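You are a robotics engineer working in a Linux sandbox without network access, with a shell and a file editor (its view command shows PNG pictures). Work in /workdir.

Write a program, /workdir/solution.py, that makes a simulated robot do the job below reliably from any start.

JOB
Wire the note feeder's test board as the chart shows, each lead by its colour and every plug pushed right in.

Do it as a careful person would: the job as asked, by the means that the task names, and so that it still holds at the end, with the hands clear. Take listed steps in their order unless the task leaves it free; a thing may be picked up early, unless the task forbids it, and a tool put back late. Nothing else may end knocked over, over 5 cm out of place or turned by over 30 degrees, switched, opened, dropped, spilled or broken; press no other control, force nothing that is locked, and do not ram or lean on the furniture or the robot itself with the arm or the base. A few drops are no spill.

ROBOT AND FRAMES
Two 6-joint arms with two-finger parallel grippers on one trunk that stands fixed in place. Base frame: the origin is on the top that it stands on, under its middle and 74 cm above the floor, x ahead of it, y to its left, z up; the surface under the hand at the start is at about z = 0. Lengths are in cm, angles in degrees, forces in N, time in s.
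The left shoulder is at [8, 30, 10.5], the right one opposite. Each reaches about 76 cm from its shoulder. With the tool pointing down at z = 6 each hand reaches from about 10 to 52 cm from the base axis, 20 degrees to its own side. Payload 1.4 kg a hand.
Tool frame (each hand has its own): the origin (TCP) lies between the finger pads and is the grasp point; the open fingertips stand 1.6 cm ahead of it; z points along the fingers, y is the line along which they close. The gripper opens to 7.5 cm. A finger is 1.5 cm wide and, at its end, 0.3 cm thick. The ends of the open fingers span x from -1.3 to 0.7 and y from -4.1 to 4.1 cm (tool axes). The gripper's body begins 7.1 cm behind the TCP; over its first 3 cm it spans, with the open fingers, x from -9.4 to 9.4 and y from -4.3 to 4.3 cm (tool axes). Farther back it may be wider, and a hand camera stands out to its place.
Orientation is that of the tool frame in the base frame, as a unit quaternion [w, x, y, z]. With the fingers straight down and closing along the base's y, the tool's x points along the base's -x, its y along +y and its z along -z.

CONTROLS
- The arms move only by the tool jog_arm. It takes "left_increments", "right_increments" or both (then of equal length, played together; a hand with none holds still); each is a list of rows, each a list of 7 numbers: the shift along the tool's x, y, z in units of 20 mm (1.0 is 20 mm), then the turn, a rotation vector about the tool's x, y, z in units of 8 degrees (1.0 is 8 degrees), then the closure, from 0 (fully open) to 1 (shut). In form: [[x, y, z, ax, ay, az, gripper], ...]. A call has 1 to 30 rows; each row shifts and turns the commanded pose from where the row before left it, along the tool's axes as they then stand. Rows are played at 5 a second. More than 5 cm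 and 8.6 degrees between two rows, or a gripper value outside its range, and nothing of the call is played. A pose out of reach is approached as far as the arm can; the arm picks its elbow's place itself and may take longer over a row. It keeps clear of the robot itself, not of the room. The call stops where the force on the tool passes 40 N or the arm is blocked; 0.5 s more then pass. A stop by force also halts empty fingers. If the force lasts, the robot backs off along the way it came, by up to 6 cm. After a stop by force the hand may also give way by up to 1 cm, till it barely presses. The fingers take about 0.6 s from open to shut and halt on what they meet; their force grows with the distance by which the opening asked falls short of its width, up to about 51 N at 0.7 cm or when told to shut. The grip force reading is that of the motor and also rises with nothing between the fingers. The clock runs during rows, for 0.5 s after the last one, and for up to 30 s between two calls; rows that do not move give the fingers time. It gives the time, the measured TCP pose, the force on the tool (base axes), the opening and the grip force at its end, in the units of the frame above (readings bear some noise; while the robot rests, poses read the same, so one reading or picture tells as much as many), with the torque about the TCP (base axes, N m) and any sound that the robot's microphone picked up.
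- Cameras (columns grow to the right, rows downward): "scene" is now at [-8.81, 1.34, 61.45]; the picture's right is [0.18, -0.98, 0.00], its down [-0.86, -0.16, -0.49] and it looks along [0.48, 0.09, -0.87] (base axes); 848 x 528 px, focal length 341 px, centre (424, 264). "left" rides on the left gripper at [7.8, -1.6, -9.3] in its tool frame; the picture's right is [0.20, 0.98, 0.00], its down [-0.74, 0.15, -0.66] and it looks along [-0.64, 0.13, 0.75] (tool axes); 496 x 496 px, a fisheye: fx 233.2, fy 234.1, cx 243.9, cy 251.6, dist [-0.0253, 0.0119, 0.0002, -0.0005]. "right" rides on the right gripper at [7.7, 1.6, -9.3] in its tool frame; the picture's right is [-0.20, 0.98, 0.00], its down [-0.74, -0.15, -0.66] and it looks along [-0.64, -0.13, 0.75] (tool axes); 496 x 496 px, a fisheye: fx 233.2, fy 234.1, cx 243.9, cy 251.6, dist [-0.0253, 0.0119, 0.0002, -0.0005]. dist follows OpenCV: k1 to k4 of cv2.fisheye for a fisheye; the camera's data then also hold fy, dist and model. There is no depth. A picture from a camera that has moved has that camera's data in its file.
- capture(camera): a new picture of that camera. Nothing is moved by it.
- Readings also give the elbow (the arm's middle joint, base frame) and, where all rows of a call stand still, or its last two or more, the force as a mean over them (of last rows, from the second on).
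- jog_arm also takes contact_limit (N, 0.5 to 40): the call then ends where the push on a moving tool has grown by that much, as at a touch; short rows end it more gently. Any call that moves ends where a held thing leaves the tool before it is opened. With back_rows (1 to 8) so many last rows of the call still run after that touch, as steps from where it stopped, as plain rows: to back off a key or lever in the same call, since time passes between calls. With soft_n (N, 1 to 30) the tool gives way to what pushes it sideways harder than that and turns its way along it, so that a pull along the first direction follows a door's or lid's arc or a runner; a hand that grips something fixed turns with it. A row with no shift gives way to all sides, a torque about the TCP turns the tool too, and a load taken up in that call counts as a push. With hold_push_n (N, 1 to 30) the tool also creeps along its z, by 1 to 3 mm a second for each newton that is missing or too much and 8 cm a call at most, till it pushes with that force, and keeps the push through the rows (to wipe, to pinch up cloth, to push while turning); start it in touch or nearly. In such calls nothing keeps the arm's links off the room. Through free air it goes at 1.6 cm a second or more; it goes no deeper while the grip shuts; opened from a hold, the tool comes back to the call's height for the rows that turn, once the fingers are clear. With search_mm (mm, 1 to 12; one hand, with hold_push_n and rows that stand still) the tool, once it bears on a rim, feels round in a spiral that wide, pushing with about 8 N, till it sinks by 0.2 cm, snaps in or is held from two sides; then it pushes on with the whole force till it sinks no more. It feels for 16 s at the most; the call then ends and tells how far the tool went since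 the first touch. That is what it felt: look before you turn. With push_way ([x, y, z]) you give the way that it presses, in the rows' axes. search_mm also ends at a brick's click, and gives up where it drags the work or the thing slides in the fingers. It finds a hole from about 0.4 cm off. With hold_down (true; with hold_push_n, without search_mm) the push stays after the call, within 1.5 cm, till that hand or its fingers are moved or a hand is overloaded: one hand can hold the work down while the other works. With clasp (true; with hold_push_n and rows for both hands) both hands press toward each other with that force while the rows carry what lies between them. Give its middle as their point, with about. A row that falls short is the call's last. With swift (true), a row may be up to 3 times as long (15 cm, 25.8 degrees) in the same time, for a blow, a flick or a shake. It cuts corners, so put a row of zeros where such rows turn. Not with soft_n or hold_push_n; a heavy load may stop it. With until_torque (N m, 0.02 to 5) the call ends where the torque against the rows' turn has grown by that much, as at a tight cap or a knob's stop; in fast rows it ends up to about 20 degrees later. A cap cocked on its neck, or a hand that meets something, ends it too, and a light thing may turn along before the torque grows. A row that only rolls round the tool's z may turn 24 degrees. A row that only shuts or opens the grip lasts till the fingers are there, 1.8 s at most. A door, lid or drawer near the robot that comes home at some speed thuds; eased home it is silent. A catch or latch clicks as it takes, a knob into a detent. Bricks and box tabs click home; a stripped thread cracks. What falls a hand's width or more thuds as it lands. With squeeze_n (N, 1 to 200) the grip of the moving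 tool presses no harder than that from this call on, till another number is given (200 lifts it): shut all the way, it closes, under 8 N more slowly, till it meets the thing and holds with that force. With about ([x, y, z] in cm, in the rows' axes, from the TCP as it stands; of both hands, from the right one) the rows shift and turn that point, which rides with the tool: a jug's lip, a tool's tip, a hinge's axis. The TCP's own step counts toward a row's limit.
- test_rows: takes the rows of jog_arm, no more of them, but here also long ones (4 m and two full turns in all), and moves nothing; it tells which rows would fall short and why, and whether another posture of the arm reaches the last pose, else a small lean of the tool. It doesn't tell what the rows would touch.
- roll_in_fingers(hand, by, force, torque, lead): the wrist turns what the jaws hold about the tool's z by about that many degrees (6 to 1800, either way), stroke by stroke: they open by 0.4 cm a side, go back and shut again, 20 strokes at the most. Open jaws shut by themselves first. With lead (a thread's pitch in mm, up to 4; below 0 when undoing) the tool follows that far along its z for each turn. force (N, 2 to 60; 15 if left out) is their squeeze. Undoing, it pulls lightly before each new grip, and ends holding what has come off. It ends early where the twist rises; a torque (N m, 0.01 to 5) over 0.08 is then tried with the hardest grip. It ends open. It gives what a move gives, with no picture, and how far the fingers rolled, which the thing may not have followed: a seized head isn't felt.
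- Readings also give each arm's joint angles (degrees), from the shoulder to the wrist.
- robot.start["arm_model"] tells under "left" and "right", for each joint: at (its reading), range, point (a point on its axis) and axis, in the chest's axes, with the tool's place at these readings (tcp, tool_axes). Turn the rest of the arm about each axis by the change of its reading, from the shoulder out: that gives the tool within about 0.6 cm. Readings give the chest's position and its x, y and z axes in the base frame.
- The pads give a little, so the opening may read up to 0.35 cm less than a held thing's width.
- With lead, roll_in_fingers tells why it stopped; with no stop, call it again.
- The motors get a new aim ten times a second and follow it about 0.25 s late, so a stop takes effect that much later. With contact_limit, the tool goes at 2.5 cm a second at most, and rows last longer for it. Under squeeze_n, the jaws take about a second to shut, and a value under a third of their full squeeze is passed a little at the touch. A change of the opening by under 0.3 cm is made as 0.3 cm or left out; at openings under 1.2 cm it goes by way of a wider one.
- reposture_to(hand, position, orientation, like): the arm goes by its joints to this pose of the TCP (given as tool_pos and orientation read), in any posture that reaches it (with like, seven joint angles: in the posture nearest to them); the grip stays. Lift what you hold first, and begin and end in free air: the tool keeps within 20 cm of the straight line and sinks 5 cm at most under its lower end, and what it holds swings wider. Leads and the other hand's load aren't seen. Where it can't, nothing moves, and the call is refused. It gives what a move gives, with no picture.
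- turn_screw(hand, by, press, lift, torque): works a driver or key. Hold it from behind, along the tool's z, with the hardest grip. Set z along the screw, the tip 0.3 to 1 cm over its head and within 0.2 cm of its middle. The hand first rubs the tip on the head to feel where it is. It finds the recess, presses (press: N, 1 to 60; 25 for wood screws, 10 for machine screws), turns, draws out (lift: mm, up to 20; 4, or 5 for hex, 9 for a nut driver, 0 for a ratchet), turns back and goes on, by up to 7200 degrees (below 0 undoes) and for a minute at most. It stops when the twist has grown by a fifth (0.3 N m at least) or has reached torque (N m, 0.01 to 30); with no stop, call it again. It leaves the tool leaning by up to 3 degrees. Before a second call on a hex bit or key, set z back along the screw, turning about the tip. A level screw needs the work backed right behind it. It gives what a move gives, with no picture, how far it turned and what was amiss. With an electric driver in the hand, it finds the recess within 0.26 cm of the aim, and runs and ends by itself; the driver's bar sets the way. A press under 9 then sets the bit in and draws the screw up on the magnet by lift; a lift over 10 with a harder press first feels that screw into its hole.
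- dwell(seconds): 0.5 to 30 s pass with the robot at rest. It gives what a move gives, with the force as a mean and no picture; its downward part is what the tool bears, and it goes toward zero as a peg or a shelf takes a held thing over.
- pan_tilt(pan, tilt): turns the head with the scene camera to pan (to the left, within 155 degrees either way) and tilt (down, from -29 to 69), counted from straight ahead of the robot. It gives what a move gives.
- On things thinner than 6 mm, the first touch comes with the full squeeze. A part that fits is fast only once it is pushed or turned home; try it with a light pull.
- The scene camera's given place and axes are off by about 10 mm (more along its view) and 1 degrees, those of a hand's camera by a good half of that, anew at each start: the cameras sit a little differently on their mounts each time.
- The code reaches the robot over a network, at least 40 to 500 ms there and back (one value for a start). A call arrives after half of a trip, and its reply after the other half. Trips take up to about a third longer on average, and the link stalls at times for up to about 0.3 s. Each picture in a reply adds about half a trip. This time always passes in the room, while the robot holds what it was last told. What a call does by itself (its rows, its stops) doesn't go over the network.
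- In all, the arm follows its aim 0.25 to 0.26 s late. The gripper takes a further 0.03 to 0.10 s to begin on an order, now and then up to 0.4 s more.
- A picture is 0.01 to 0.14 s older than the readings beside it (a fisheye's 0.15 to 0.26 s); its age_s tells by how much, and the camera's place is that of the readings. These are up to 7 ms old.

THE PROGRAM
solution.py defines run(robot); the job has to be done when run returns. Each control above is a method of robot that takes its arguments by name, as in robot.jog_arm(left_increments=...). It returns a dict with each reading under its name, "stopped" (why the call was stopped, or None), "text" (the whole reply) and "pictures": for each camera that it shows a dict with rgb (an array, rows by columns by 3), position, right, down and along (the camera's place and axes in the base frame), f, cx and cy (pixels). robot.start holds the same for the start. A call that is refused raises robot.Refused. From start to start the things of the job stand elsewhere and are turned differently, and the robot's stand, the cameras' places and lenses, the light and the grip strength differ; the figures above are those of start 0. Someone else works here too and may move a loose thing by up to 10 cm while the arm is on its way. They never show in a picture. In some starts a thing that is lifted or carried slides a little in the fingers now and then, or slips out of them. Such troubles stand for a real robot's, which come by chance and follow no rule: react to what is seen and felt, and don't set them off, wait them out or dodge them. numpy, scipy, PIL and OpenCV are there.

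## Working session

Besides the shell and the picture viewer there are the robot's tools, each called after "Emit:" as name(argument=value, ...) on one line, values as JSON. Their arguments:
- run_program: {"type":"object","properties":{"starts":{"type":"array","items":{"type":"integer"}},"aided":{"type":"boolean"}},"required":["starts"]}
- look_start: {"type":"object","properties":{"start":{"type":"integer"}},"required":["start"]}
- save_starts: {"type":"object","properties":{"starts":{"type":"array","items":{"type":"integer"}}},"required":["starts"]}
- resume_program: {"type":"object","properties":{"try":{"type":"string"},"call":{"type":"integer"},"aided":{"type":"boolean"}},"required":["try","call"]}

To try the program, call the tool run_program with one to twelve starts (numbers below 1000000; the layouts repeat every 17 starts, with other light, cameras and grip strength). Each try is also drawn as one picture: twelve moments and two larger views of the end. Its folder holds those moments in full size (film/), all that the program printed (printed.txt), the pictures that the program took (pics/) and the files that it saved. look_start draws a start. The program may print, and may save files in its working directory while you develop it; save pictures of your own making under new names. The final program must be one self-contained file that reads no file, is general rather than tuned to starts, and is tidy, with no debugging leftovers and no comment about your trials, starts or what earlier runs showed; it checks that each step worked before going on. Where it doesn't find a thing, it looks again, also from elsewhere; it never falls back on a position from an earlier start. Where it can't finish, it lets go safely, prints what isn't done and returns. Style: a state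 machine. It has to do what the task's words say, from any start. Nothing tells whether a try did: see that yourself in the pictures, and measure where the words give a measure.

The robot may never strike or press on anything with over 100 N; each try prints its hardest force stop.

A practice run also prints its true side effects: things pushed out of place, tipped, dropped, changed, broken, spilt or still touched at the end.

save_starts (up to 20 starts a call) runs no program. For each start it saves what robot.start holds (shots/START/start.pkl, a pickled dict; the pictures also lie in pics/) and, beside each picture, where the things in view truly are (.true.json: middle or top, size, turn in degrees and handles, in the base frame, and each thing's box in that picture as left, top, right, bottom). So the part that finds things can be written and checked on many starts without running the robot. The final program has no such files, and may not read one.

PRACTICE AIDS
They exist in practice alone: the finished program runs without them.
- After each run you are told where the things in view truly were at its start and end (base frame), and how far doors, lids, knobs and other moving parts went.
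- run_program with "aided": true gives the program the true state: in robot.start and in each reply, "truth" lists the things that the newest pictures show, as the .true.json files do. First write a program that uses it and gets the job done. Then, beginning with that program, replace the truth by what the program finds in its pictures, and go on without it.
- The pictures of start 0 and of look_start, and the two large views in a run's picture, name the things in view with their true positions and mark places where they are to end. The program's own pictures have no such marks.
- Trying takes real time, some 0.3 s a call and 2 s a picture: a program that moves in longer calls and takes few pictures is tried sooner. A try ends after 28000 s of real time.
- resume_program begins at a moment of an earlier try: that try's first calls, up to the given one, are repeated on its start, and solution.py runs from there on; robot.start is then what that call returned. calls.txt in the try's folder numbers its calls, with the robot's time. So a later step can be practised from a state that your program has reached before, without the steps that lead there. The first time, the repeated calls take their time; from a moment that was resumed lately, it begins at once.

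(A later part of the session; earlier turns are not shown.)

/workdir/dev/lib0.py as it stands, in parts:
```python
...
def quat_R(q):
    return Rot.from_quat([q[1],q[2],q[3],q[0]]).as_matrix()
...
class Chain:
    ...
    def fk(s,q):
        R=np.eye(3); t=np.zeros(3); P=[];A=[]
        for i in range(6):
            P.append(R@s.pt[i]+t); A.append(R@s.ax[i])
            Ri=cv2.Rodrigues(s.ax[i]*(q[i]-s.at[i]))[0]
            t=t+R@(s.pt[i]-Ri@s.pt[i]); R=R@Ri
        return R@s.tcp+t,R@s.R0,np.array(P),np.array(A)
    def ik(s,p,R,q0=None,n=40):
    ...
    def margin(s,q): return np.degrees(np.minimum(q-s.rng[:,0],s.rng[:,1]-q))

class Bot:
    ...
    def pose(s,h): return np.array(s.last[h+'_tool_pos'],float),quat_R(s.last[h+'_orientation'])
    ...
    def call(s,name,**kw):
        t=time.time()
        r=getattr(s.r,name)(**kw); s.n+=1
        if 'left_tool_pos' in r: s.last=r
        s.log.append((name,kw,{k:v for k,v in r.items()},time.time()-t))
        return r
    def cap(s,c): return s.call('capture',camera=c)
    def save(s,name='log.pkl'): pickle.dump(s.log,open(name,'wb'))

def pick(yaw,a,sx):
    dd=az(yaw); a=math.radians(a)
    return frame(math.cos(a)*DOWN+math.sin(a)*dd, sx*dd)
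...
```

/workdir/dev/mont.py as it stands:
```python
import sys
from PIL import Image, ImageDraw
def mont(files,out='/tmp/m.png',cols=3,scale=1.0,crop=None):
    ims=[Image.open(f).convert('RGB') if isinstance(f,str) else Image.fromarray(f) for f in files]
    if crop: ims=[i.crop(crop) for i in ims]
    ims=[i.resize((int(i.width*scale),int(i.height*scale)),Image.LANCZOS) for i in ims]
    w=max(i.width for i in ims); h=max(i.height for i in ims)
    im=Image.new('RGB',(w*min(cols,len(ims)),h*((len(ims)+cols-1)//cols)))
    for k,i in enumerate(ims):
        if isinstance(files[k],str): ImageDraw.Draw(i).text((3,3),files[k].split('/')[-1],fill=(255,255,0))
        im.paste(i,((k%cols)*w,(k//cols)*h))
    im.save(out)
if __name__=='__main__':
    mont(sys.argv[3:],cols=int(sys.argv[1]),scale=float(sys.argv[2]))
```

View /tmp/m.png

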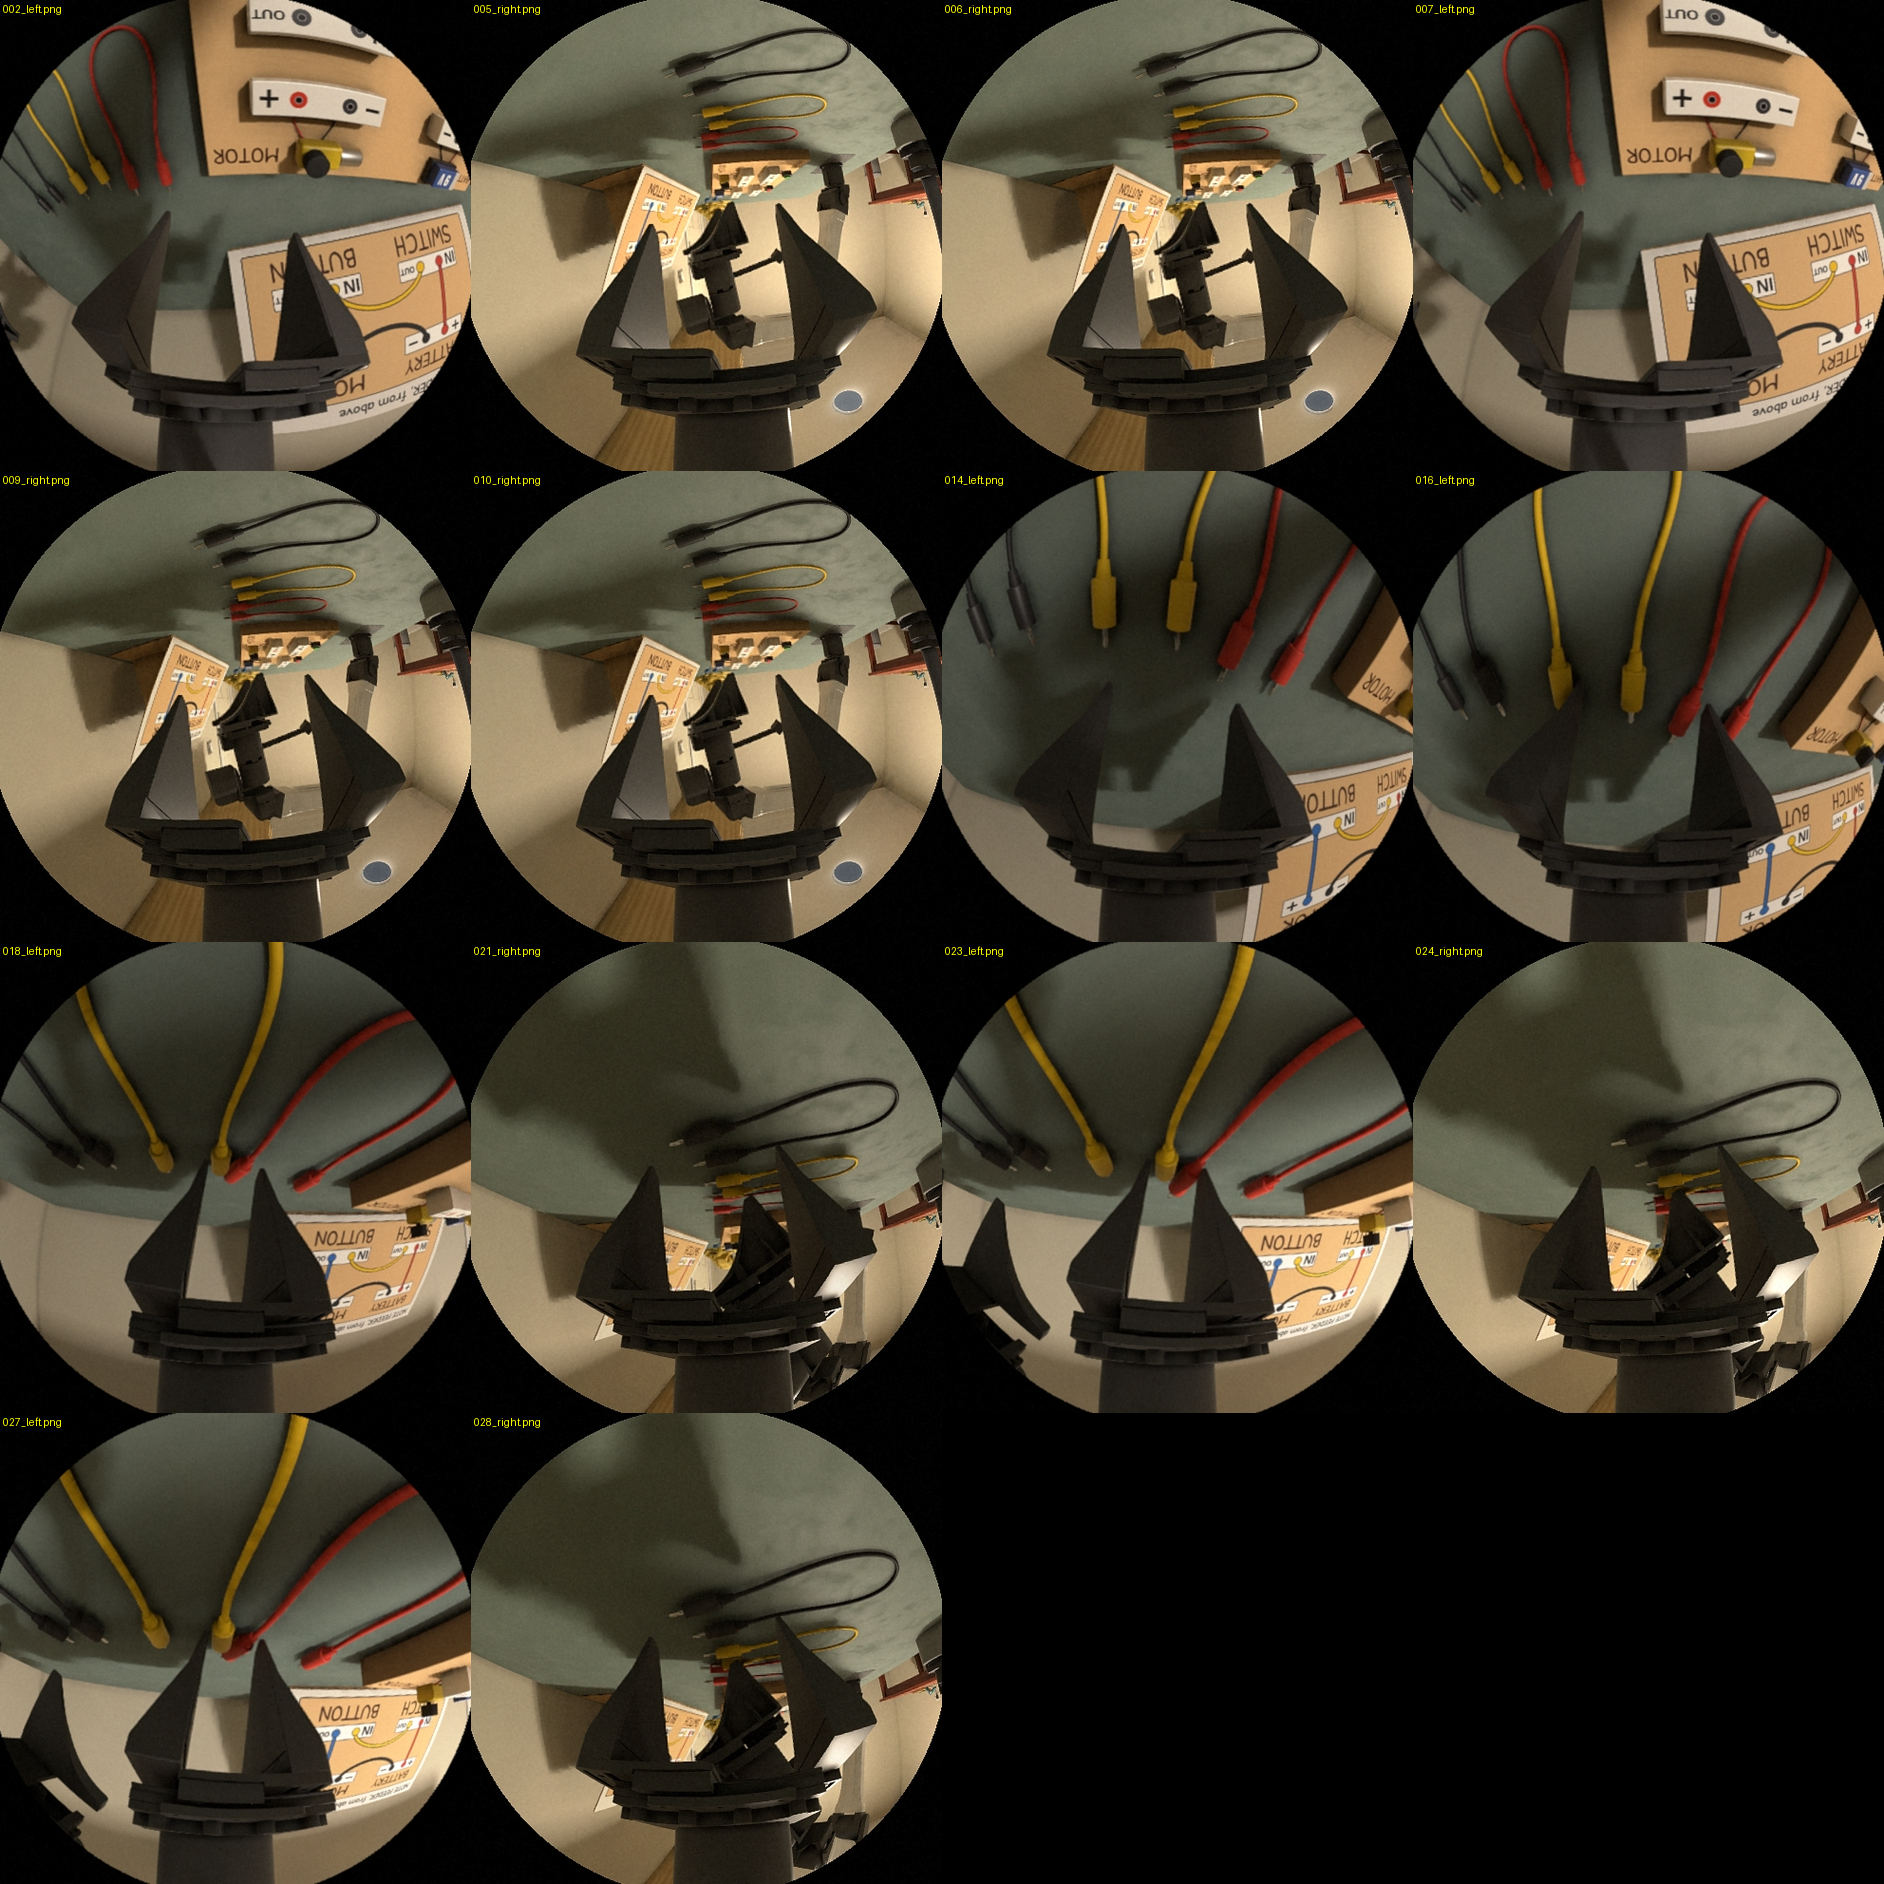

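```bash
cd /workdir/dev && cat > chk.py <<'EOF'
from lib0 import *
d=pickle.load(open('../shots/2/start.pkl','rb'))
print(d['arm_model']['left'])
C={h:Chain(d['arm_model'][h],np.array(d['chest position'])) for h in('left','right')}
for run in ('002_start2','003_start2'):
  L=pickle.load(open(f'/workdir/runs/{run}/log.pkl','rb'))
  for n,kw,r,t in L:
    if n=='jog_arm':
        h='left' if 'left_increments' in kw else 'right'
        q=np.radians(np.array(r[h+'_joint angles'])[[0,1,3,4,5,6]])
        p,R,_,_=C[h].fk(q)
        print(h,(p-r[h+'_tool_pos']).round(2),np.degrees(Rot.from_matrix(R@quat_R(r[h+'_orientation']).T).as_rotvec()).round(2))
EOF
python3 chk.py; python3 - <<'EOF'
import pickle,numpy as np
for s in range(17):
    d=pickle.load(open(f'/workdir/shots/{s}/start.pkl','rb'))
    p=d['pictures']['left']; sc=d['pictures']['scene']
    from scipy.spatial.transform import Rotation as Rot
    q=d['left_orientation']; R=Rot.from_quat([q[1],q[2],q[3],q[0]]).as_matrix()
    print(s,d['arm_model']['left']['point'][0],d['left_tool_pos'],(R.T@(p['position']-d['left_tool_pos'])).round(2),(R.T@p['along']).round(3),(R.T@p['right']).round(3),p['f'],p['fy'],p['cx'],p['cy'],p['dist'],'|',sc['position'],sc['f'],d['head pan, tilt'],d['left_width'])
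EOF
```

```text
{'at': [0.45, 24.99, 0.0, 76.1, 79.41, 89.4, 0.73], 'range': [[-148.0, 173.0], [-88.0, 118.0], [0.0, 0.0], [2.0, 175.0], [-88.0, 88.0], [2.0, 178.0], [-118.0, 118.0]], 'point': [[6.0, 30.0, -4.09], [8.0, 29.98, 0.0], [8.0, 29.98, 0.0], [19.15, 29.89, 23.93], [44.35, 29.7, 25.11], [48.23, 29.67, 17.67], [44.25, 29.66, 14.18]], 'axis': [[0.0, 0.0, -1.0], [0.0078, 1.0, 0.0], [0.0, 0.0, 0.0], [0.0078, 1.0, 0.0], [0.0078, 1.0, 0.0], [0.9999, -0.0078, -0.0087], [0.0088, 0.0103, 0.9999]], 'slides': [False, False, False, False, False, False, False], 'tcp': [39.74, 29.51, 1.12], 'tool_axes': [[-1.0, -0.0048, 0.0088], [-0.0049, 0.9999, -0.0103], [-0.0088, -0.0103, -0.9999]]}
left [-0.08  0.   -0.  ] [-0.02  0.12 -0.14]
left [-0.04  0.03  0.  ] [-0.04  0.12 -0.03]
left [-0.03 -0.    0.03] [-0.03  0.03 -0.01]
left [ 0.   -0.03  0.  ] [-0.01  0.02  0.  ]
left [-0.01 -0.04 -0.  ] [-0.06  0.02  0.02]
left [ 0.03 -0.03  0.01] [-0.04 -0.08 -0.09]
left [ 0.   -0.02  0.03] [ 0.06 -0.02 -0.06]
left [-0.04  0.03  0.01] [-0.06  0.05 -0.05]
left [-0.01 -0.02  0.02] [ 0.04 -0.01 -0.01]
left [-0.03  0.01 -0.01] [0.06 0.05 0.09]
left [-0.02  0.03 -0.02] [ 0.08 -0.08 -0.07]
left [-0.02  0.03  0.01] [0.04 0.04 0.07]
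right [ 0.02  0.02 -0.02] [-0.01 -0.03 -0.05]
left [-0.01  0.04  0.01] [ 0.06 -0.02  0.04]
left [-0.03  0.02  0.02] [0.02 0.   0.08]
left [-0.04 -0.04  0.02] [-0.17 -0.03 -0.03]
left [-0.04  0.02 -0.03] [-0.02  0.05 -0.11]
right [0.02 0.   0.01] [0.07 0.   0.03]
right [-0.04  0.01  0.01] [-0.08 -0.09  0.09]
left [0.   0.03 0.02] [ 0.03 -0.    0.03]
left [-0.02  0.03  0.01] [ 0.    0.03 -0.07]
left [0.02 0.04 0.01] [-0.04 -0.03  0.08]
right [-0.04  0.   -0.04] [-0.04  0.13 -0.05]
left [-0.02  0.04 -0.  ] [ 0.05 -0.01 -0.1 ]
left [-0.04  0.01 -0.02] [0.   0.05 0.  ]
0 [6.0, 30.0, -4.09] [39.68, 29.46, 11.59] [ 7.75 -1.61 -9.35] [-0.642  0.131  0.755] [0.202 0.979 0.002] 233.2 234.1 243.9 251.6 [-0.0253  0.0119  0.0002 -0.0005] | [-8.81  1.34 61.45] 340.7 [10.5, 60.7] 7.49
1 [6.0, 30.0, -4.09] [39.9, 29.52, 11.43] [ 7.68 -1.6  -9.3 ] [-0.643  0.135  0.754] [ 0.204  0.979 -0.001] 233.2 234.1 243.9 251.6 [-0.0253  0.0119  0.0002 -0.0005] | [-7.23  1.76 63.35] 351.3 [11.3, 47.5] 7.5
2 [6.0, 30.0, -4.09] [39.75, 29.51, 11.63] [ 7.7  -1.6  -9.32] [-0.643  0.134  0.754] [ 0.203  0.979 -0.   ] 233.2 234.1 243.9 251.6 [-0.0253  0.0119  0.0002 -0.0005] | [-7.62  2.01 62.89] 385.3 [13.5, 50.4] 7.51
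3 [6.0, 30.0, -4.09] [39.63, 29.48, 11.54] [ 7.74 -1.63 -9.34] [-0.643  0.133  0.754] [ 0.202  0.979 -0.   ] 233.2 234.1 243.9 251.6 [-0.0253  0.0119  0.0002 -0.0005] | [-7.68  2.93 63.16] 339.9 [19.4, 48.7] 7.49
4 [6.0, 30.0, -4.09] [39.95, 29.46, 10.55] [ 7.85 -1.62 -9.25] [-0.644  0.133  0.754] [ 0.201  0.98  -0.001] 233.2 234.1 243.9 251.6 [-0.0253  0.0119  0.0002 -0.0005] | [-8.69  0.12 61.45] 320.1 [0.9, 60.8] 7.5
5 [6.0, 30.0, -4.09] [39.69, 29.45, 11.53] [ 7.72 -1.61 -9.34] [-0.643  0.133  0.754] [0.203 0.979 0.   ] 233.2 234.1 243.9 251.6 [-0.0253  0.0119  0.0002 -0.0005] | [-8.06  1.29 62.19] 383.1 [9.2, 55.2] 7.5
6 [6.0, 30.0, -4.09] [39.77, 29.46, 11.51] [ 7.76 -1.63 -9.34] [-0.643  0.136  0.754] [ 0.205  0.979 -0.002] 233.2 234.1 243.9 251.6 [-0.0253  0.0119  0.0002 -0.0005] | [-8.7   2.02 61.7 ] 407.2 [15.5, 58.9] 7.51
7 [6.0, 30.0, -4.09] [39.79, 29.57, 11.53] [ 7.77 -1.63 -9.31] [-0.642  0.131  0.755] [0.202 0.979 0.002] 233.2 234.1 243.9 251.6 [-0.0253  0.0119  0.0002 -0.0005] | [-7.96  1.15 62.27] 391.3 [8.2, 54.7] 7.5
8 [6.0, 30.0, -4.09] [39.79, 29.57, 11.6] [ 7.78 -1.63 -9.29] [-0.643  0.132  0.755] [0.203 0.979 0.002] 233.2 234.1 243.9 251.6 [-0.0253  0.0119  0.0002 -0.0005] | [-8.39  1.19 61.83] 431.1 [9.0, 57.9] 7.5
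9 [6.0, 30.0, -4.09] [39.22, 29.42, 11.73] [ 7.73 -1.58 -9.32] [-0.644  0.134  0.754] [ 0.203  0.979 -0.   ] 233.2 234.1 243.9 251.6 [-0.0253  0.0119  0.0002 -0.0005] | [-8.61  0.98 61.59] 414.0 [7.5, 59.7] 7.5
10 [6.0, 30.0, -4.09] [39.74, 29.51, 11.56] [ 7.71 -1.62 -9.33] [-0.642  0.132  0.756] [ 0.201  0.98  -0.001] 233.2 234.1 243.9 251.6 [-0.0253  0.0119  0.0002 -0.0005] | [-8.76  1.67 61.56] 348.5 [13.0, 59.9] 7.51
11 [6.0, 30.0, -4.09] [39.43, 29.44, 12.01] [ 7.76 -1.63 -9.31] [-0.643  0.133  0.754] [0.204 0.979 0.001] 233.2 234.1 243.9 251.6 [-0.0253  0.0119  0.0002 -0.0005] | [-7.96  1.31 62.3 ] 437.2 [9.2, 54.5] 7.51
12 [6.0, 30.0, -4.09] [39.8, 29.42, 11.59] [ 7.77 -1.59 -9.34] [-0.642  0.133  0.755] [ 0.202  0.979 -0.001] 233.2 234.1 243.9 251.6 [-0.0253  0.0119  0.0002 -0.0005] | [-7.29  1.72 63.25] 323.2 [11.2, 48.1] 7.5
13 [6.0, 30.0, -4.09] [39.8, 29.42, 12.21] [ 7.78 -1.57 -9.35] [-0.641  0.13   0.756] [0.202 0.979 0.002] 233.2 234.1 243.9 251.6 [-0.0253  0.0119  0.0002 -0.0005] | [-8.18  2.58 62.4 ] 405.4 [18.3, 53.8] 7.5
14 [6.0, 30.0, -4.09] [39.81, 29.48, 11.56] [ 7.72 -1.59 -9.33] [-0.642  0.132  0.755] [0.202 0.979 0.001] 233.2 234.1 243.9 251.6 [-0.0253  0.0119  0.0002 -0.0005] | [-8.49  1.65 61.81] 400.3 [12.4, 58.0] 7.49
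15 [6.0, 30.0, -4.09] [39.8, 29.49, 10.89] [ 7.79 -1.57 -9.35] [-0.643  0.135  0.754] [ 0.203  0.979 -0.002] 233.2 234.1 243.9 251.6 [-0.0253  0.0119  0.0002 -0.0005] | [-7.59  2.73 63.2 ] 388.3 [18.0, 48.4] 7.5
16 [6.0, 30.0, -4.09] [39.92, 29.42, 11.54] [ 7.74 -1.63 -9.33] [-0.644  0.132  0.754] [0.202 0.979 0.001] 233.2 234.1 243.9 251.6 [-0.0253  0.0119  0.0002 -0.0005] | [-7.8   1.18 62.48] 407.7 [8.2, 53.2] 7.5
```

```bash
cd /workdir/dev && cat >> lib0.py <<'EOF'
def solve(b,h,p,R):
    c=b.chain[h]; best=None
    for r in (b.q(h)[5],0,-1.6,1.6):
        q0=c.at.copy(); q0[5]=r
        q,ok=c.ik(np.array(p,float),R,q0)
        q=(q+np.pi)%(2*np.pi)-np.pi
        if ok and (best is None or c.margin(q).min()>c.margin(best).min()): best=q
    return best
def goq(b,h,q1,g=None,tail=0,step=2.5,rstep=7,quiet=False,**kw):
    c=b.chain[h]; p0,R0=b.cmd[h]; q0,ok=c.ik(p0,R0,b.q(h))
    if g is not None: b.grip[h]=g
    n=1
    while True:
        P=[(p0,R0)]+[c.fk(q0+(q1-q0)*(i+1)/n)[:2] for i in range(n)]
        rows=[[*(a[1].T@(e[0]-a[0])/2),*(np.degrees(Rot.from_matrix(a[1].T@e[1]).as_rotvec())/8),b.grip[h]] for a,e in zip(P,P[1:])]
        A=np.array(rows); m=max(np.linalg.norm(A[:,:3],axis=1).max()*2/step,np.linalg.norm(A[:,3:6],axis=1).max()*8/rstep)
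        if m<=1: break
        n=int(n*m)+1
    rows+=[[0]*6+[b.grip[h]]]*tail
    for i in range(0,len(rows),30):
        b.call('jog_arm',**{h+'_increments':[[float(x) for x in r] for r in rows[i:i+30]]},**kw)
        if b.last['stopped']: break
    b.cmd[h]=P[-1]; pm,Rm=b.pose(h)
    b.log[-1][2]['qcmd']=q1.copy()
    if not quiet: print(f"goq {h} t={b.last['time']} to {P[-1][0].round(2)} err {(pm-P[-1][0]).round(2)} dq {np.degrees(b.q(h)-q1).round(1)} F {b.last[h+'_force']} w {b.last[h+'_width']} stop {b.last['stopped']}")
    if b.last['stopped'] or any('out of reach' in k for k in b.last): b.cmd[h]=(pm,Rm); print([ (k,v) for k,v in b.last.items() if 'reach' in k])
def goj(b,h,p,R,**kw):
    q=solve(b,h,p,R)
    if q is None or b.chain[h].margin(q).min()<1.5: print('SKIP',h,p,None if q is None else np.degrees(q).round()); return False
    goq(b,h,q,**kw); return True
EOF
cat > e3.py <<'EOF'
def run(robot):
    b=Bot(robot)
    views=[((36,31,16),pick(0,5,-1)),((28,31,16),pick(0,0,-1)),((32,22,12),pick(-15,5,-1)),((30,22,9.5),pick(0,0,-1)),((32,40,12),pick(15,5,-1)),((30,40,9.5),pick(0,0,-1)),
      ((30,40,11),pick(70,30,-1)),((30,24,11),pick(-60,30,-1)),((30,24,10),pick(0,35,-1)),((30,38,10),pick(0,35,-1)),((30,31,17),pick(0,10,-1)),((30,31,14),pick(80,35,1)),((30,38,10),pick(80,35,1)),((30,31,17),pick(0,10,-1)),((30,31,14),pick(-80,35,1)),((30,22,10),pick(-80,35,1)),((30,31,17),pick(0,10,-1))]
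    for p,R in views:
        if goj(b,'left',p,R): b.cap('left')
    # gripper profile
    goj(b,'left',(34,8,12),pick(0,15,-1))
    goj(b,'left',(33,2,8),pick(0,0,-1))
    goj(b,'right',(33,-12,9),pick(90,40,-1)); b.cap('right')
    goj(b,'left',(33,2,8),pick(0,0,-1),g=1,tail=4); b.cap('right'); b.cap('left')
    goj(b,'left',(33,2,8),pick(-90,0,-1)); b.cap('right')
    goj(b,'left',(33,2,8),pick(-90,0,-1),g=0,tail=4); b.cap('right')
    goj(b,'right',(35,-28,12),pick(0,0,-1))
    # friction
    goj(b,'left',(34,8,12),pick(0,15,-1))
    goj(b,'left',(30,24,12),pick(0,30,-1))
    q0=solve(b,'left',(30,24,12),pick(0,30,-1))
    for k,a in enumerate([0,.4,.8,1.2,1.6,2,2.4,2.8,3.2,2.8,2.4,2,1.6,1.2,.8,.4,0,-.4,-.8,-1.2,-1.6,-2,-1.5,-1,-.5,0,.5,1]):
        q=q0+np.radians(a)*np.array([1,-1,-1,1,1,1])*np.array([1,1,1,2,2,2])
        goq(b,'left',q,quiet=True)
        print(a,np.degrees(b.q('left')-q0).round(1),np.degrees(b.q('left')-q).round(1),b.last['left_force'])
        if k%4==0: b.cap('left')
    b.save()
EOF
cat lib0.py e3.py > ../solution.py
```

```text
(no output)
```

Emit:
run_program(starts=[2], aided=true)

```text
start 2: the program ran to its end; ended at 117 s after 83 calls; force stops 0; side effects: none; picture: runs/004_start2/film.png
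truly, at the start (base frame, cm): red lead middle [29.1, 7.1, 0.3]; red plug middle [38.8, 8.1, 0.6], turned 73.0 degrees; red plug middle [38.3, 4.1, 0.6], turned -85.0 degrees; yellow lead middle [27.2, -2.1, 0.3]; yellow plug middle [36.6, 0.6, 0.6], turned 83.0 degrees; yellow plug middle [36.9, -3.4, 0.6], turned -74.0 degrees; blue lead middle [41.1, 59.9, 0.3]; blue plug middle [43.9, 69.3, 0.6], turned 140.0 degrees; blue plug middle [47.4, 67.3, 0.6], turned -17.0 degrees; black lead middle [28.2, -12.6, 0.3]; black plug middle [37.1, -8.5, 0.6], turned 92.0 degrees; black plug middle [38.0, -12.4, 0.6], turned -65.0 degrees; test board middle [30.6, 32.2, 3.0], turned -97.0 degrees; wiring chart middle [59.9, 34.1, 13.3], turned -84.0 degrees
truly, at the end (base frame, cm): red lead middle [29.1, 7.1, 0.3]; red plug middle [38.8, 8.1, 0.6], turned 73.0 degrees; red plug middle [38.3, 4.1, 0.6], turned -85.0 degrees; yellow lead middle [27.2, -2.1, 0.3]; yellow plug middle [36.6, 0.6, 0.6], turned 83.0 degrees; yellow plug middle [36.9, -3.4, 0.6], turned -74.0 degrees; blue lead middle [41.1, 59.9, 0.3]; blue plug middle [43.9, 69.3, 0.6], turned 140.0 degrees; blue plug middle [47.4, 67.3, 0.6], turned -17.0 degrees; black lead middle [28.2, -12.6, 0.3]; black plug middle [37.1, -8.5, 0.6], turned 92.0 degrees; black plug middle [38.0, -12.4, 0.6], turned -65.0 degrees; test board middle [30.6, 32.2, 3.0], turned -97.0 degrees; wiring chart middle [59.9, 34.1, 13.3], turned -84.0 degrees
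t=82.8 to [30. 24. 12.] err [-0.02  0.06 -0.08] dq [ 0.1  0.4 -0.2  0.4  0.3  0.3] F [3.0, -2.6, 2.9] w 7.45 stop None
0 [ 0.1  0.4 -0.1  0.3  0.3  0.2] [ 0.1  0.4 -0.1  0.3  0.3  0.2] [1.4, -1.8, 1.4]
0.4 [ 0.1 -0.1 -0.1  0.3  0.4  0.4] [-0.3  0.3  0.3 -0.5 -0.4 -0.4] [1.1, -0.6, 0.2]
0.8 [ 0.4 -0.4 -0.1  0.9  0.9  1.2] [-0.4  0.4  0.7 -0.7 -0.7 -0.4] [0.9, 0.7, -0.7]
1.2 [ 0.9 -0.9 -0.4  2.1  1.6  2. ] [-0.3  0.3  0.8 -0.3 -0.8 -0.4] [-0.5, 1.9, -2.1]
1.6 [ 1.1 -1.1 -0.7  2.6  2.3  2.7] [-0.5  0.5  0.9 -0.6 -0.9 -0.5] [0.4, 0.5, -0.9]
2 [ 1.6 -1.3 -1.1  3.3  3.1  3.5] [-0.4  0.7  0.9 -0.7 -0.9 -0.5] [1.4, 0.5, -2.6]
2.4 [ 2.1 -1.7 -1.5  4.   4.   4.2] [-0.3  0.7  0.9 -0.8 -0.8 -0.6] [1.4, 0.0, 0.3]
2.8 [ 2.6 -2.1 -2.   5.   5.   5.3] [-0.2  0.7  0.8 -0.6 -0.6 -0.3] [1.0, 0.5, -1.6]
3.2 [ 2.9 -2.5 -2.6  6.   5.6  5.9] [-0.3  0.7  0.6 -0.4 -0.8 -0.5] [0.0, 1.8, -0.7]
2.8 [ 2.7 -2.6 -2.6  5.5  5.5  5.8] [-0.1  0.2  0.2 -0.1 -0.1  0.2] [-1.4, 0.3, -1.2]
2.4 [ 2.6 -2.6 -2.5  5.2  5.5  5.5] [ 0.2 -0.2 -0.1  0.4  0.7  0.7] [-0.9, -0.3, 0.0]
2 [ 2.3 -2.4 -2.2  4.3  4.6  4.4] [ 0.3 -0.4 -0.2  0.3  0.6  0.4] [-0.6, -1.6, 0.8]
1.6 [ 2.1 -1.7 -2.1  4.   4.   3.9] [ 0.5 -0.1 -0.5  0.8  0.8  0.7] [-0.6, -1.0, 1.2]
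1.2 [ 1.5 -1.6 -1.4  2.8  3.1  3.2] [ 0.3 -0.4 -0.2  0.4  0.7  0.8] [-1.9, 0.0, 0.2]
0.8 [ 1.1 -1.1 -1.2  2.2  2.   2.3] [ 0.3 -0.3 -0.4  0.6  0.4  0.7] [-0.1, 0.0, 2.2]
0.4 [ 0.8 -0.8 -0.7  1.3  1.5  1.5] [ 0.4 -0.4 -0.3  0.5  0.7  0.7] [0.0, -1.4, 1.1]
0 [ 0.2 -0.6 -0.2  0.4  0.3  0.4] [ 0.2 -0.6 -0.2  0.4  0.3  0.4] [0.1, -1.5, 0.5]
-0.4 [-0.1  0.2 -0.  -0.1 -0.2 -0.3] [ 0.3 -0.2 -0.4  0.7  0.6  0.5] [0.3, -0.2, 1.3]
-0.8 [-0.5  0.5  0.4 -1.1 -1.  -0.9] [ 0.3 -0.3 -0.4  0.5  0.6  0.7] [-0.8, -0.4, 1.2]
-1.2 [-1.1  0.7  1.1 -2.2 -2.  -1.9] [ 0.1 -0.5 -0.1  0.2  0.4  0.5] [0.1, -1.1, 1.2]
-1.6 [-1.3  1.2  1.4 -2.8 -2.6 -2.5] [ 0.3 -0.4 -0.2  0.4  0.6  0.7] [-2.1, -0.8, -0.1]
-2 [-1.7  1.5  1.7 -3.6 -3.5 -3.2] [ 0.3 -0.5 -0.3  0.4  0.5  0.8] [1.0, -0.9, 1.3]
-1.5 [-1.6  1.5  1.8 -3.2 -3.2 -3. ] [-0.1 -0.   0.3 -0.2 -0.2 -0. ] [0.9, -0.1, 0.5]
-1 [-0.8  1.5  1.7 -2.5 -2.1 -1.9] [ 0.2  0.5  0.7 -0.5 -0.1  0.1] [0.7, -0.5, -1.2]
-0.5 [-0.6  1.1  1.4 -1.8 -1.5 -1.3] [-0.1  0.6  0.9 -0.8 -0.5 -0.3] [-0.3, 0.1, -1.2]
0 [-0.1  0.6  0.8 -0.7 -0.6 -0.3] [-0.1  0.6  0.8 -0.7 -0.6 -0.3] [0.1, 1.0, -2.5]
0.5 [ 0.4 -0.1  0.3  0.4  0.4  0.7] [-0.1  0.4  0.8 -0.6 -0.6 -0.3] [0.1, 1.5, -2.5]
1 [ 0.9 -0.4 -0.3  1.3  1.4  1.7] [-0.1  0.6  0.7 -0.7 -0.6 -0.3] [1.0, 0.9, -0.2]
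```

```bash
cd /workdir/runs/004_start2; cat printed.txt; ls pics/*.png | tr '\n' ' '
```

```text
goq left t=1.3 to [35.99 31.   15.99] err [ 0.35 -0.21 -0.26] dq [ 0.1  0.7 -0.3 -0.3 -0.3  0.3] F [3.2, -1.4, 1.4] w 7.51 stop None
goq left t=3.5 to [28.   31.   15.99] err [ 0.28 -0.15 -0.22] dq [ 0.   0.4  0.1 -0.6 -0.4  0.4] F [4.2, 0.1, 2.3] w 7.51 stop None
goq left t=5.9 to [32. 22. 12.] err [ 0.06 -0.15  0.4 ] dq [-0.  -0.4 -0.6  0.4 -0.5  0. ] F [-2.2, 0.8, 0.8] w 7.51 stop None
goq left t=7.8 to [30.  22.   9.5] err [ 0.08 -0.12  0.52] dq [ 0.1 -0.4 -0.8  0.7 -0.3 -0.7] F [-1.1, -0.1, 1.5] w 7.51 stop None
goq left t=10.8 to [32.01 39.99 11.99] err [-0.1  -0.1  -0.04] dq [ 0.4 -0.5  0.7 -0.5  0.6  0.8] F [-2.6, -1.2, -1.1] w 7.51 stop None
goq left t=12.8 to [29.99 40.01  9.49] err [-0.08  0.09  0.37] dq [-0.3 -0.6 -0.2  0.2  0.1  0.6] F [2.4, 0.3, 1.8] w 7.51 stop None
goq left t=16.6 to [30.   40.   11.01] err [-0.04 -0.08 -0.1 ] dq [-0.3  0.4 -0.3  0.6 -0.6 -0.4] F [-1.8, 0.2, -2.0] w 7.51 stop None
goq left t=21.7 to [30. 24. 11.] err [ 0.24  0.31 -0.05] dq [-0.6  0.7 -0.5  0.2  0.3 -0. ] F [-0.1, -0.9, -0.4] w 7.51 stop None
goq left t=25.1 to [30. 24. 10.] err [ 0.02 -0.03 -0.09] dq [-0.4  0.5 -0.3  0.3 -0.9 -0.7] F [2.5, -0.1, 1.6] w 7.51 stop None
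goq left t=27.7 to [30. 38. 10.] err [-0.23 -0.19 -0.21] dq [ 0.5 -0.4  0.5  0.1  0.7  0.5] F [-2.5, -1.9, -1.7] w 7.51 stop None
goq left t=30.1 to [30. 31. 17.] err [-0.03 -0.01 -0.05] dq [-0.4 -0.6  0.7 -0.6 -0.6 -0.7] F [-3.7, 0.2, -2.7] w 7.51 stop None
goq left t=34.7 to [30.01 30.99 14.01] err [ 0.11 -0.15  0.13] dq [-0.1 -0.4 -0.5 -0.3 -0.6  0.6] F [2.7, -0.9, 1.3] w 7.51 stop None
goq left t=36.8 to [30.   38.   10.01] err [-0.01 -0.3  -0.08] dq [ 0.5  0.5 -0.5  0.8 -0.7  0.8] F [4.4, -3.0, -0.4] w 7.51 stop None
goq left t=41.4 to [30. 31. 17.] err [-0.08  0.07 -0.2 ] dq [ 0.3 -0.4  0.9 -0.6  0.7 -0.5] F [-2.2, -0.6, -2.0] w 7.51 stop None
goq left t=46.0 to [30.   31.01 14.01] err [0.14 0.11 0.16] dq [ 0.2 -0.5 -0.4 -0.3  0.5 -0.4] F [-0.4, -1.8, -0.4] w 7.51 stop None
goq left t=48.5 to [30.   22.   10.01] err [ 0.02  0.18 -0.19] dq [-0.2  0.3 -0.1  0.2  0.5 -0.2] F [1.8, 2.0, -0.3] w 7.51 stop None
goq left t=53.1 to [30. 31. 17.] err [-0.06 -0.16 -0.4 ] dq [-0.1 -0.3  1.2 -0.8 -0.5  0.7] F [-0.4, -0.6, -1.5] w 7.51 stop None
goq left t=56.9 to [34.  8. 12.] err [-0.33  0.2   0.2 ] dq [-0.2 -0.3 -0.   1.  -0.6 -0.6] F [-3.1, 3.6, -1.2] w 7.51 stop None
goq left t=58.3 to [33.    2.01  8.  ] err [0.22 0.37 0.44] dq [-0.3 -1.1  0.6 -0.3  0.6 -0.5] F [-4.4, 4.5, -2.1] w 7.51 stop None
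goq right t=62.1 to [ 32.99 -12.     8.99] err [ 0.25 -0.14 -0.18] dq [-0.3  0.9 -0.7  0.3  0.3  0.7] F [3.7, -1.1, 1.3] w 7.51 stop None
goq left t=65.0 to [33.    2.01  8.  ] err [0.21 0.29 0.31] dq [-0.3 -0.7  0.3 -0.1  0.4 -0.3] F [-2.7, 1.9, 0.0] w 0.0 stop None
goq left t=69.5 to [33.    2.01  8.  ] err [0.17 0.26 0.3 ] dq [-0.3 -0.6  0.3 -0.1  0.4  0.4] F [-1.7, 2.6, -0.9] w 0.0 stop None
goq left t=72.3 to [33.    2.01  8.  ] err [0.19 0.24 0.31] dq [-0.3 -0.7  0.3 -0.1  0.4  0.2] F [0.5, 0.2, 0.9] w 7.45 stop None
goq right t=76.7 to [ 34.99 -28.    12.  ] err [-0.04  0.36  0.1 ] dq [ 0.5 -0.6  0.3 -0.3 -0.3  0.1] F [-6.1, -0.2, -2.0] w 7.51 stop None
goq left t=80.4 to [34.  8. 12.] err [-0.23 -0.12 -0.35] dq [ 0.2  0.5  0.1  0.2 -0.5 -0.5] F [2.6, -3.5, 1.5] w 7.45 stop None
goq left t=82.8 to [30. 24. 12.] err [-0.02  0.06 -0.08] dq [ 0.1  0.4 -0.2  0.4  0.3  0.3] F [3.0, -2.6, 2.9] w 7.45 stop None
0 [ 0.1  0.4 -0.1  0.3  0.3  0.2] [ 0.1  0.4 -0.1  0.3  0.3  0.2] [1.4, -1.8, 1.4]
0.4 [ 0.1 -0.1 -0.1  0.3  0.4  0.4] [-0.3  0.3  0.3 -0.5 -0.4 -0.4] [1.1, -0.6, 0.2]
0.8 [ 0.4 -0.4 -0.1  0.9  0.9  1.2] [-0.4  0.4  0.7 -0.7 -0.7 -0.4] [0.9, 0.7, -0.7]
1.2 [ 0.9 -0.9 -0.4  2.1  1.6  2. ] [-0.3  0.3  0.8 -0.3 -0.8 -0.4] [-0.5, 1.9, -2.1]
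1.6 [ 1.1 -1.1 -0.7  2.6  2.3  2.7] [-0.5  0.5  0.9 -0.6 -0.9 -0.5] [0.4, 0.5, -0.9]
2 [ 1.6 -1.3 -1.1  3.3  3.1  3.5] [-0.4  0.7  0.9 -0.7 -0.9 -0.5] [1.4, 0.5, -2.6]
2.4 [ 2.1 -1.7 -1.5  4.   4.   4.2] [-0.3  0.7  0.9 -0.8 -0.8 -0.6] [1.4, 0.0, 0.3]
2.8 [ 2.6 -2.1 -2.   5.   5.   5.3] [-0.2  0.7  0.8 -0.6 -0.6 -0.3] [1.0, 0.5, -1.6]
3.2 [ 2.9 -2.5 -2.6  6.   5.6  5.9] [-0.3  0.7  0.6 -0.4 -0.8 -0.5] [0.0, 1.8, -0.7]
2.8 [ 2.7 -2.6 -2.6  5.5  5.5  5.8] [-0.1  0.2  0.2 -0.1 -0.1  0.2] [-1.4, 0.3, -1.2]
2.4 [ 2.6 -2.6 -2.5  5.2  5.5  5.5] [ 0.2 -0.2 -0.1  0.4  0.7  0.7] [-0.9, -0.3, 0.0]
2 [ 2.3 -2.4 -2.2  4.3  4.6  4.4] [ 0.3 -0.4 -0.2  0.3  0.6  0.4] [-0.6, -1.6, 0.8]
1.6 [ 2.1 -1.7 -2.1  4.   4.   3.9] [ 0.5 -0.1 -0.5  0.8  0.8  0.7] [-0.6, -1.0, 1.2]
1.2 [ 1.5 -1.6 -1.4  2.8  3.1  3.2] [ 0.3 -0.4 -0.2  0.4  0.7  0.8] [-1.9, 0.0, 0.2]
0.8 [ 1.1 -1.1 -1.2  2.2  2.   2.3] [ 0.3 -0.3 -0.4  0.6  0.4  0.7] [-0.1, 0.0, 2.2]
0.4 [ 0.8 -0.8 -0.7  1.3  1.5  1.5] [ 0.4 -0.4 -0.3  0.5  0.7  0.7] [0.0, -1.4, 1.1]
0 [ 0.2 -0.6 -0.2  0.4  0.3  0.4] [ 0.2 -0.6 -0.2  0.4  0.3  0.4] [0.1, -1.5, 0.5]
-0.4 [-0.1  0.2 -0.  -0.1 -0.2 -0.3] [ 0.3 -0.2 -0.4  0.7  0.6  0.5] [0.3, -0.2, 1.3]
-0.8 [-0.5  0.5  0.4 -1.1 -1.  -0.9] [ 0.3 -0.3 -0.4  0.5  0.6  0.7] [-0.8, -0.4, 1.2]
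-1.2 [-1.1  0.7  1.1 -2.2 -2.  -1.9] [ 0.1 -0.5 -0.1  0.2  0.4  0.5] [0.1, -1.1, 1.2]
-1.6 [-1.3  1.2  1.4 -2.8 -2.6 -2.5] [ 0.3 -0.4 -0.2  0.4  0.6  0.7] [-2.1, -0.8, -0.1]
-2 [-1.7  1.5  1.7 -3.6 -3.5 -3.2] [ 0.3 -0.5 -0.3  0.4  0.5  0.8] [1.0, -0.9, 1.3]
-1.5 [-1.6  1.5  1.8 -3.2 -3.2 -3. ] [-0.1 -0.   0.3 -0.2 -0.2 -0. ] [0.9, -0.1, 0.5]
-1 [-0.8  1.5  1.7 -2.5 -2.1 -1.9] [ 0.2  0.5  0.7 -0.5 -0.1  0.1] [0.7, -0.5, -1.2]
-0.5 [-0.6  1.1  1.4 -1.8 -1.5 -1.3] [-0.1  0.6  0.9 -0.8 -0.5 -0.3] [-0.3, 0.1, -1.2]
0 [-0.1  0.6  0.8 -0.7 -0.6 -0.3] [-0.1  0.6  0.8 -0.7 -0.6 -0.3] [0.1, 1.0, -2.5]
0.5 [ 0.4 -0.1  0.3  0.4  0.4  0.7] [-0.1  0.4  0.8 -0.6 -0.6 -0.3] [0.1, 1.5, -2.5]
1 [ 0.9 -0.4 -0.3  1.3  1.4  1.7] [-0.1  0.6  0.7 -0.7 -0.6 -0.3] [1.0, 0.9, -0.2]
pics/000_left.png pics/000_right.png pics/000_scene.png pics/002_left.png pics/004_left.png pics/007_left.png pics/009_left.png pics/011_left.png pics/014_left.png pics/017_left.png pics/020_left.png pics/022_left.png pics/025_left.png pics/027_left.png pics/030_left.png pics/032_left.png pics/035_left.png pics/037_left.png pics/040_left.png pics/042_left.png pics/048_right.png pics/050_right.png pics/051_left.png pics/054_right.png pics/056_right.png pics/063_left.png pics/069_left.png pics/074_left.png pics/080_left.png pics/086_left.png pics/092_left.png pics/098_left.png 
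```

```bash
cd /workdir/runs/004_start2/pics; python3 - <<'EOF'
import sys; sys.path.insert(0,'/workdir/dev')
from mont import mont
import numpy as np
from PIL import Image
def L(f,g=0.6): 
    a=np.array(Image.open(f).convert('RGB'))/255.; return (np.rot90(a,2)**g*255).astype(np.uint8)
mont([L(f) for f in ['048_right.png','050_right.png','054_right.png','056_right.png']],cols=2,scale=1.7)
mont(['009_left.png','022_left.png','025_left.png','030_left.png','032_left.png','040_left.png'],out='/tmp/z.png',cols=3,scale=1.1)
EOF
```

```text
(no output)
```

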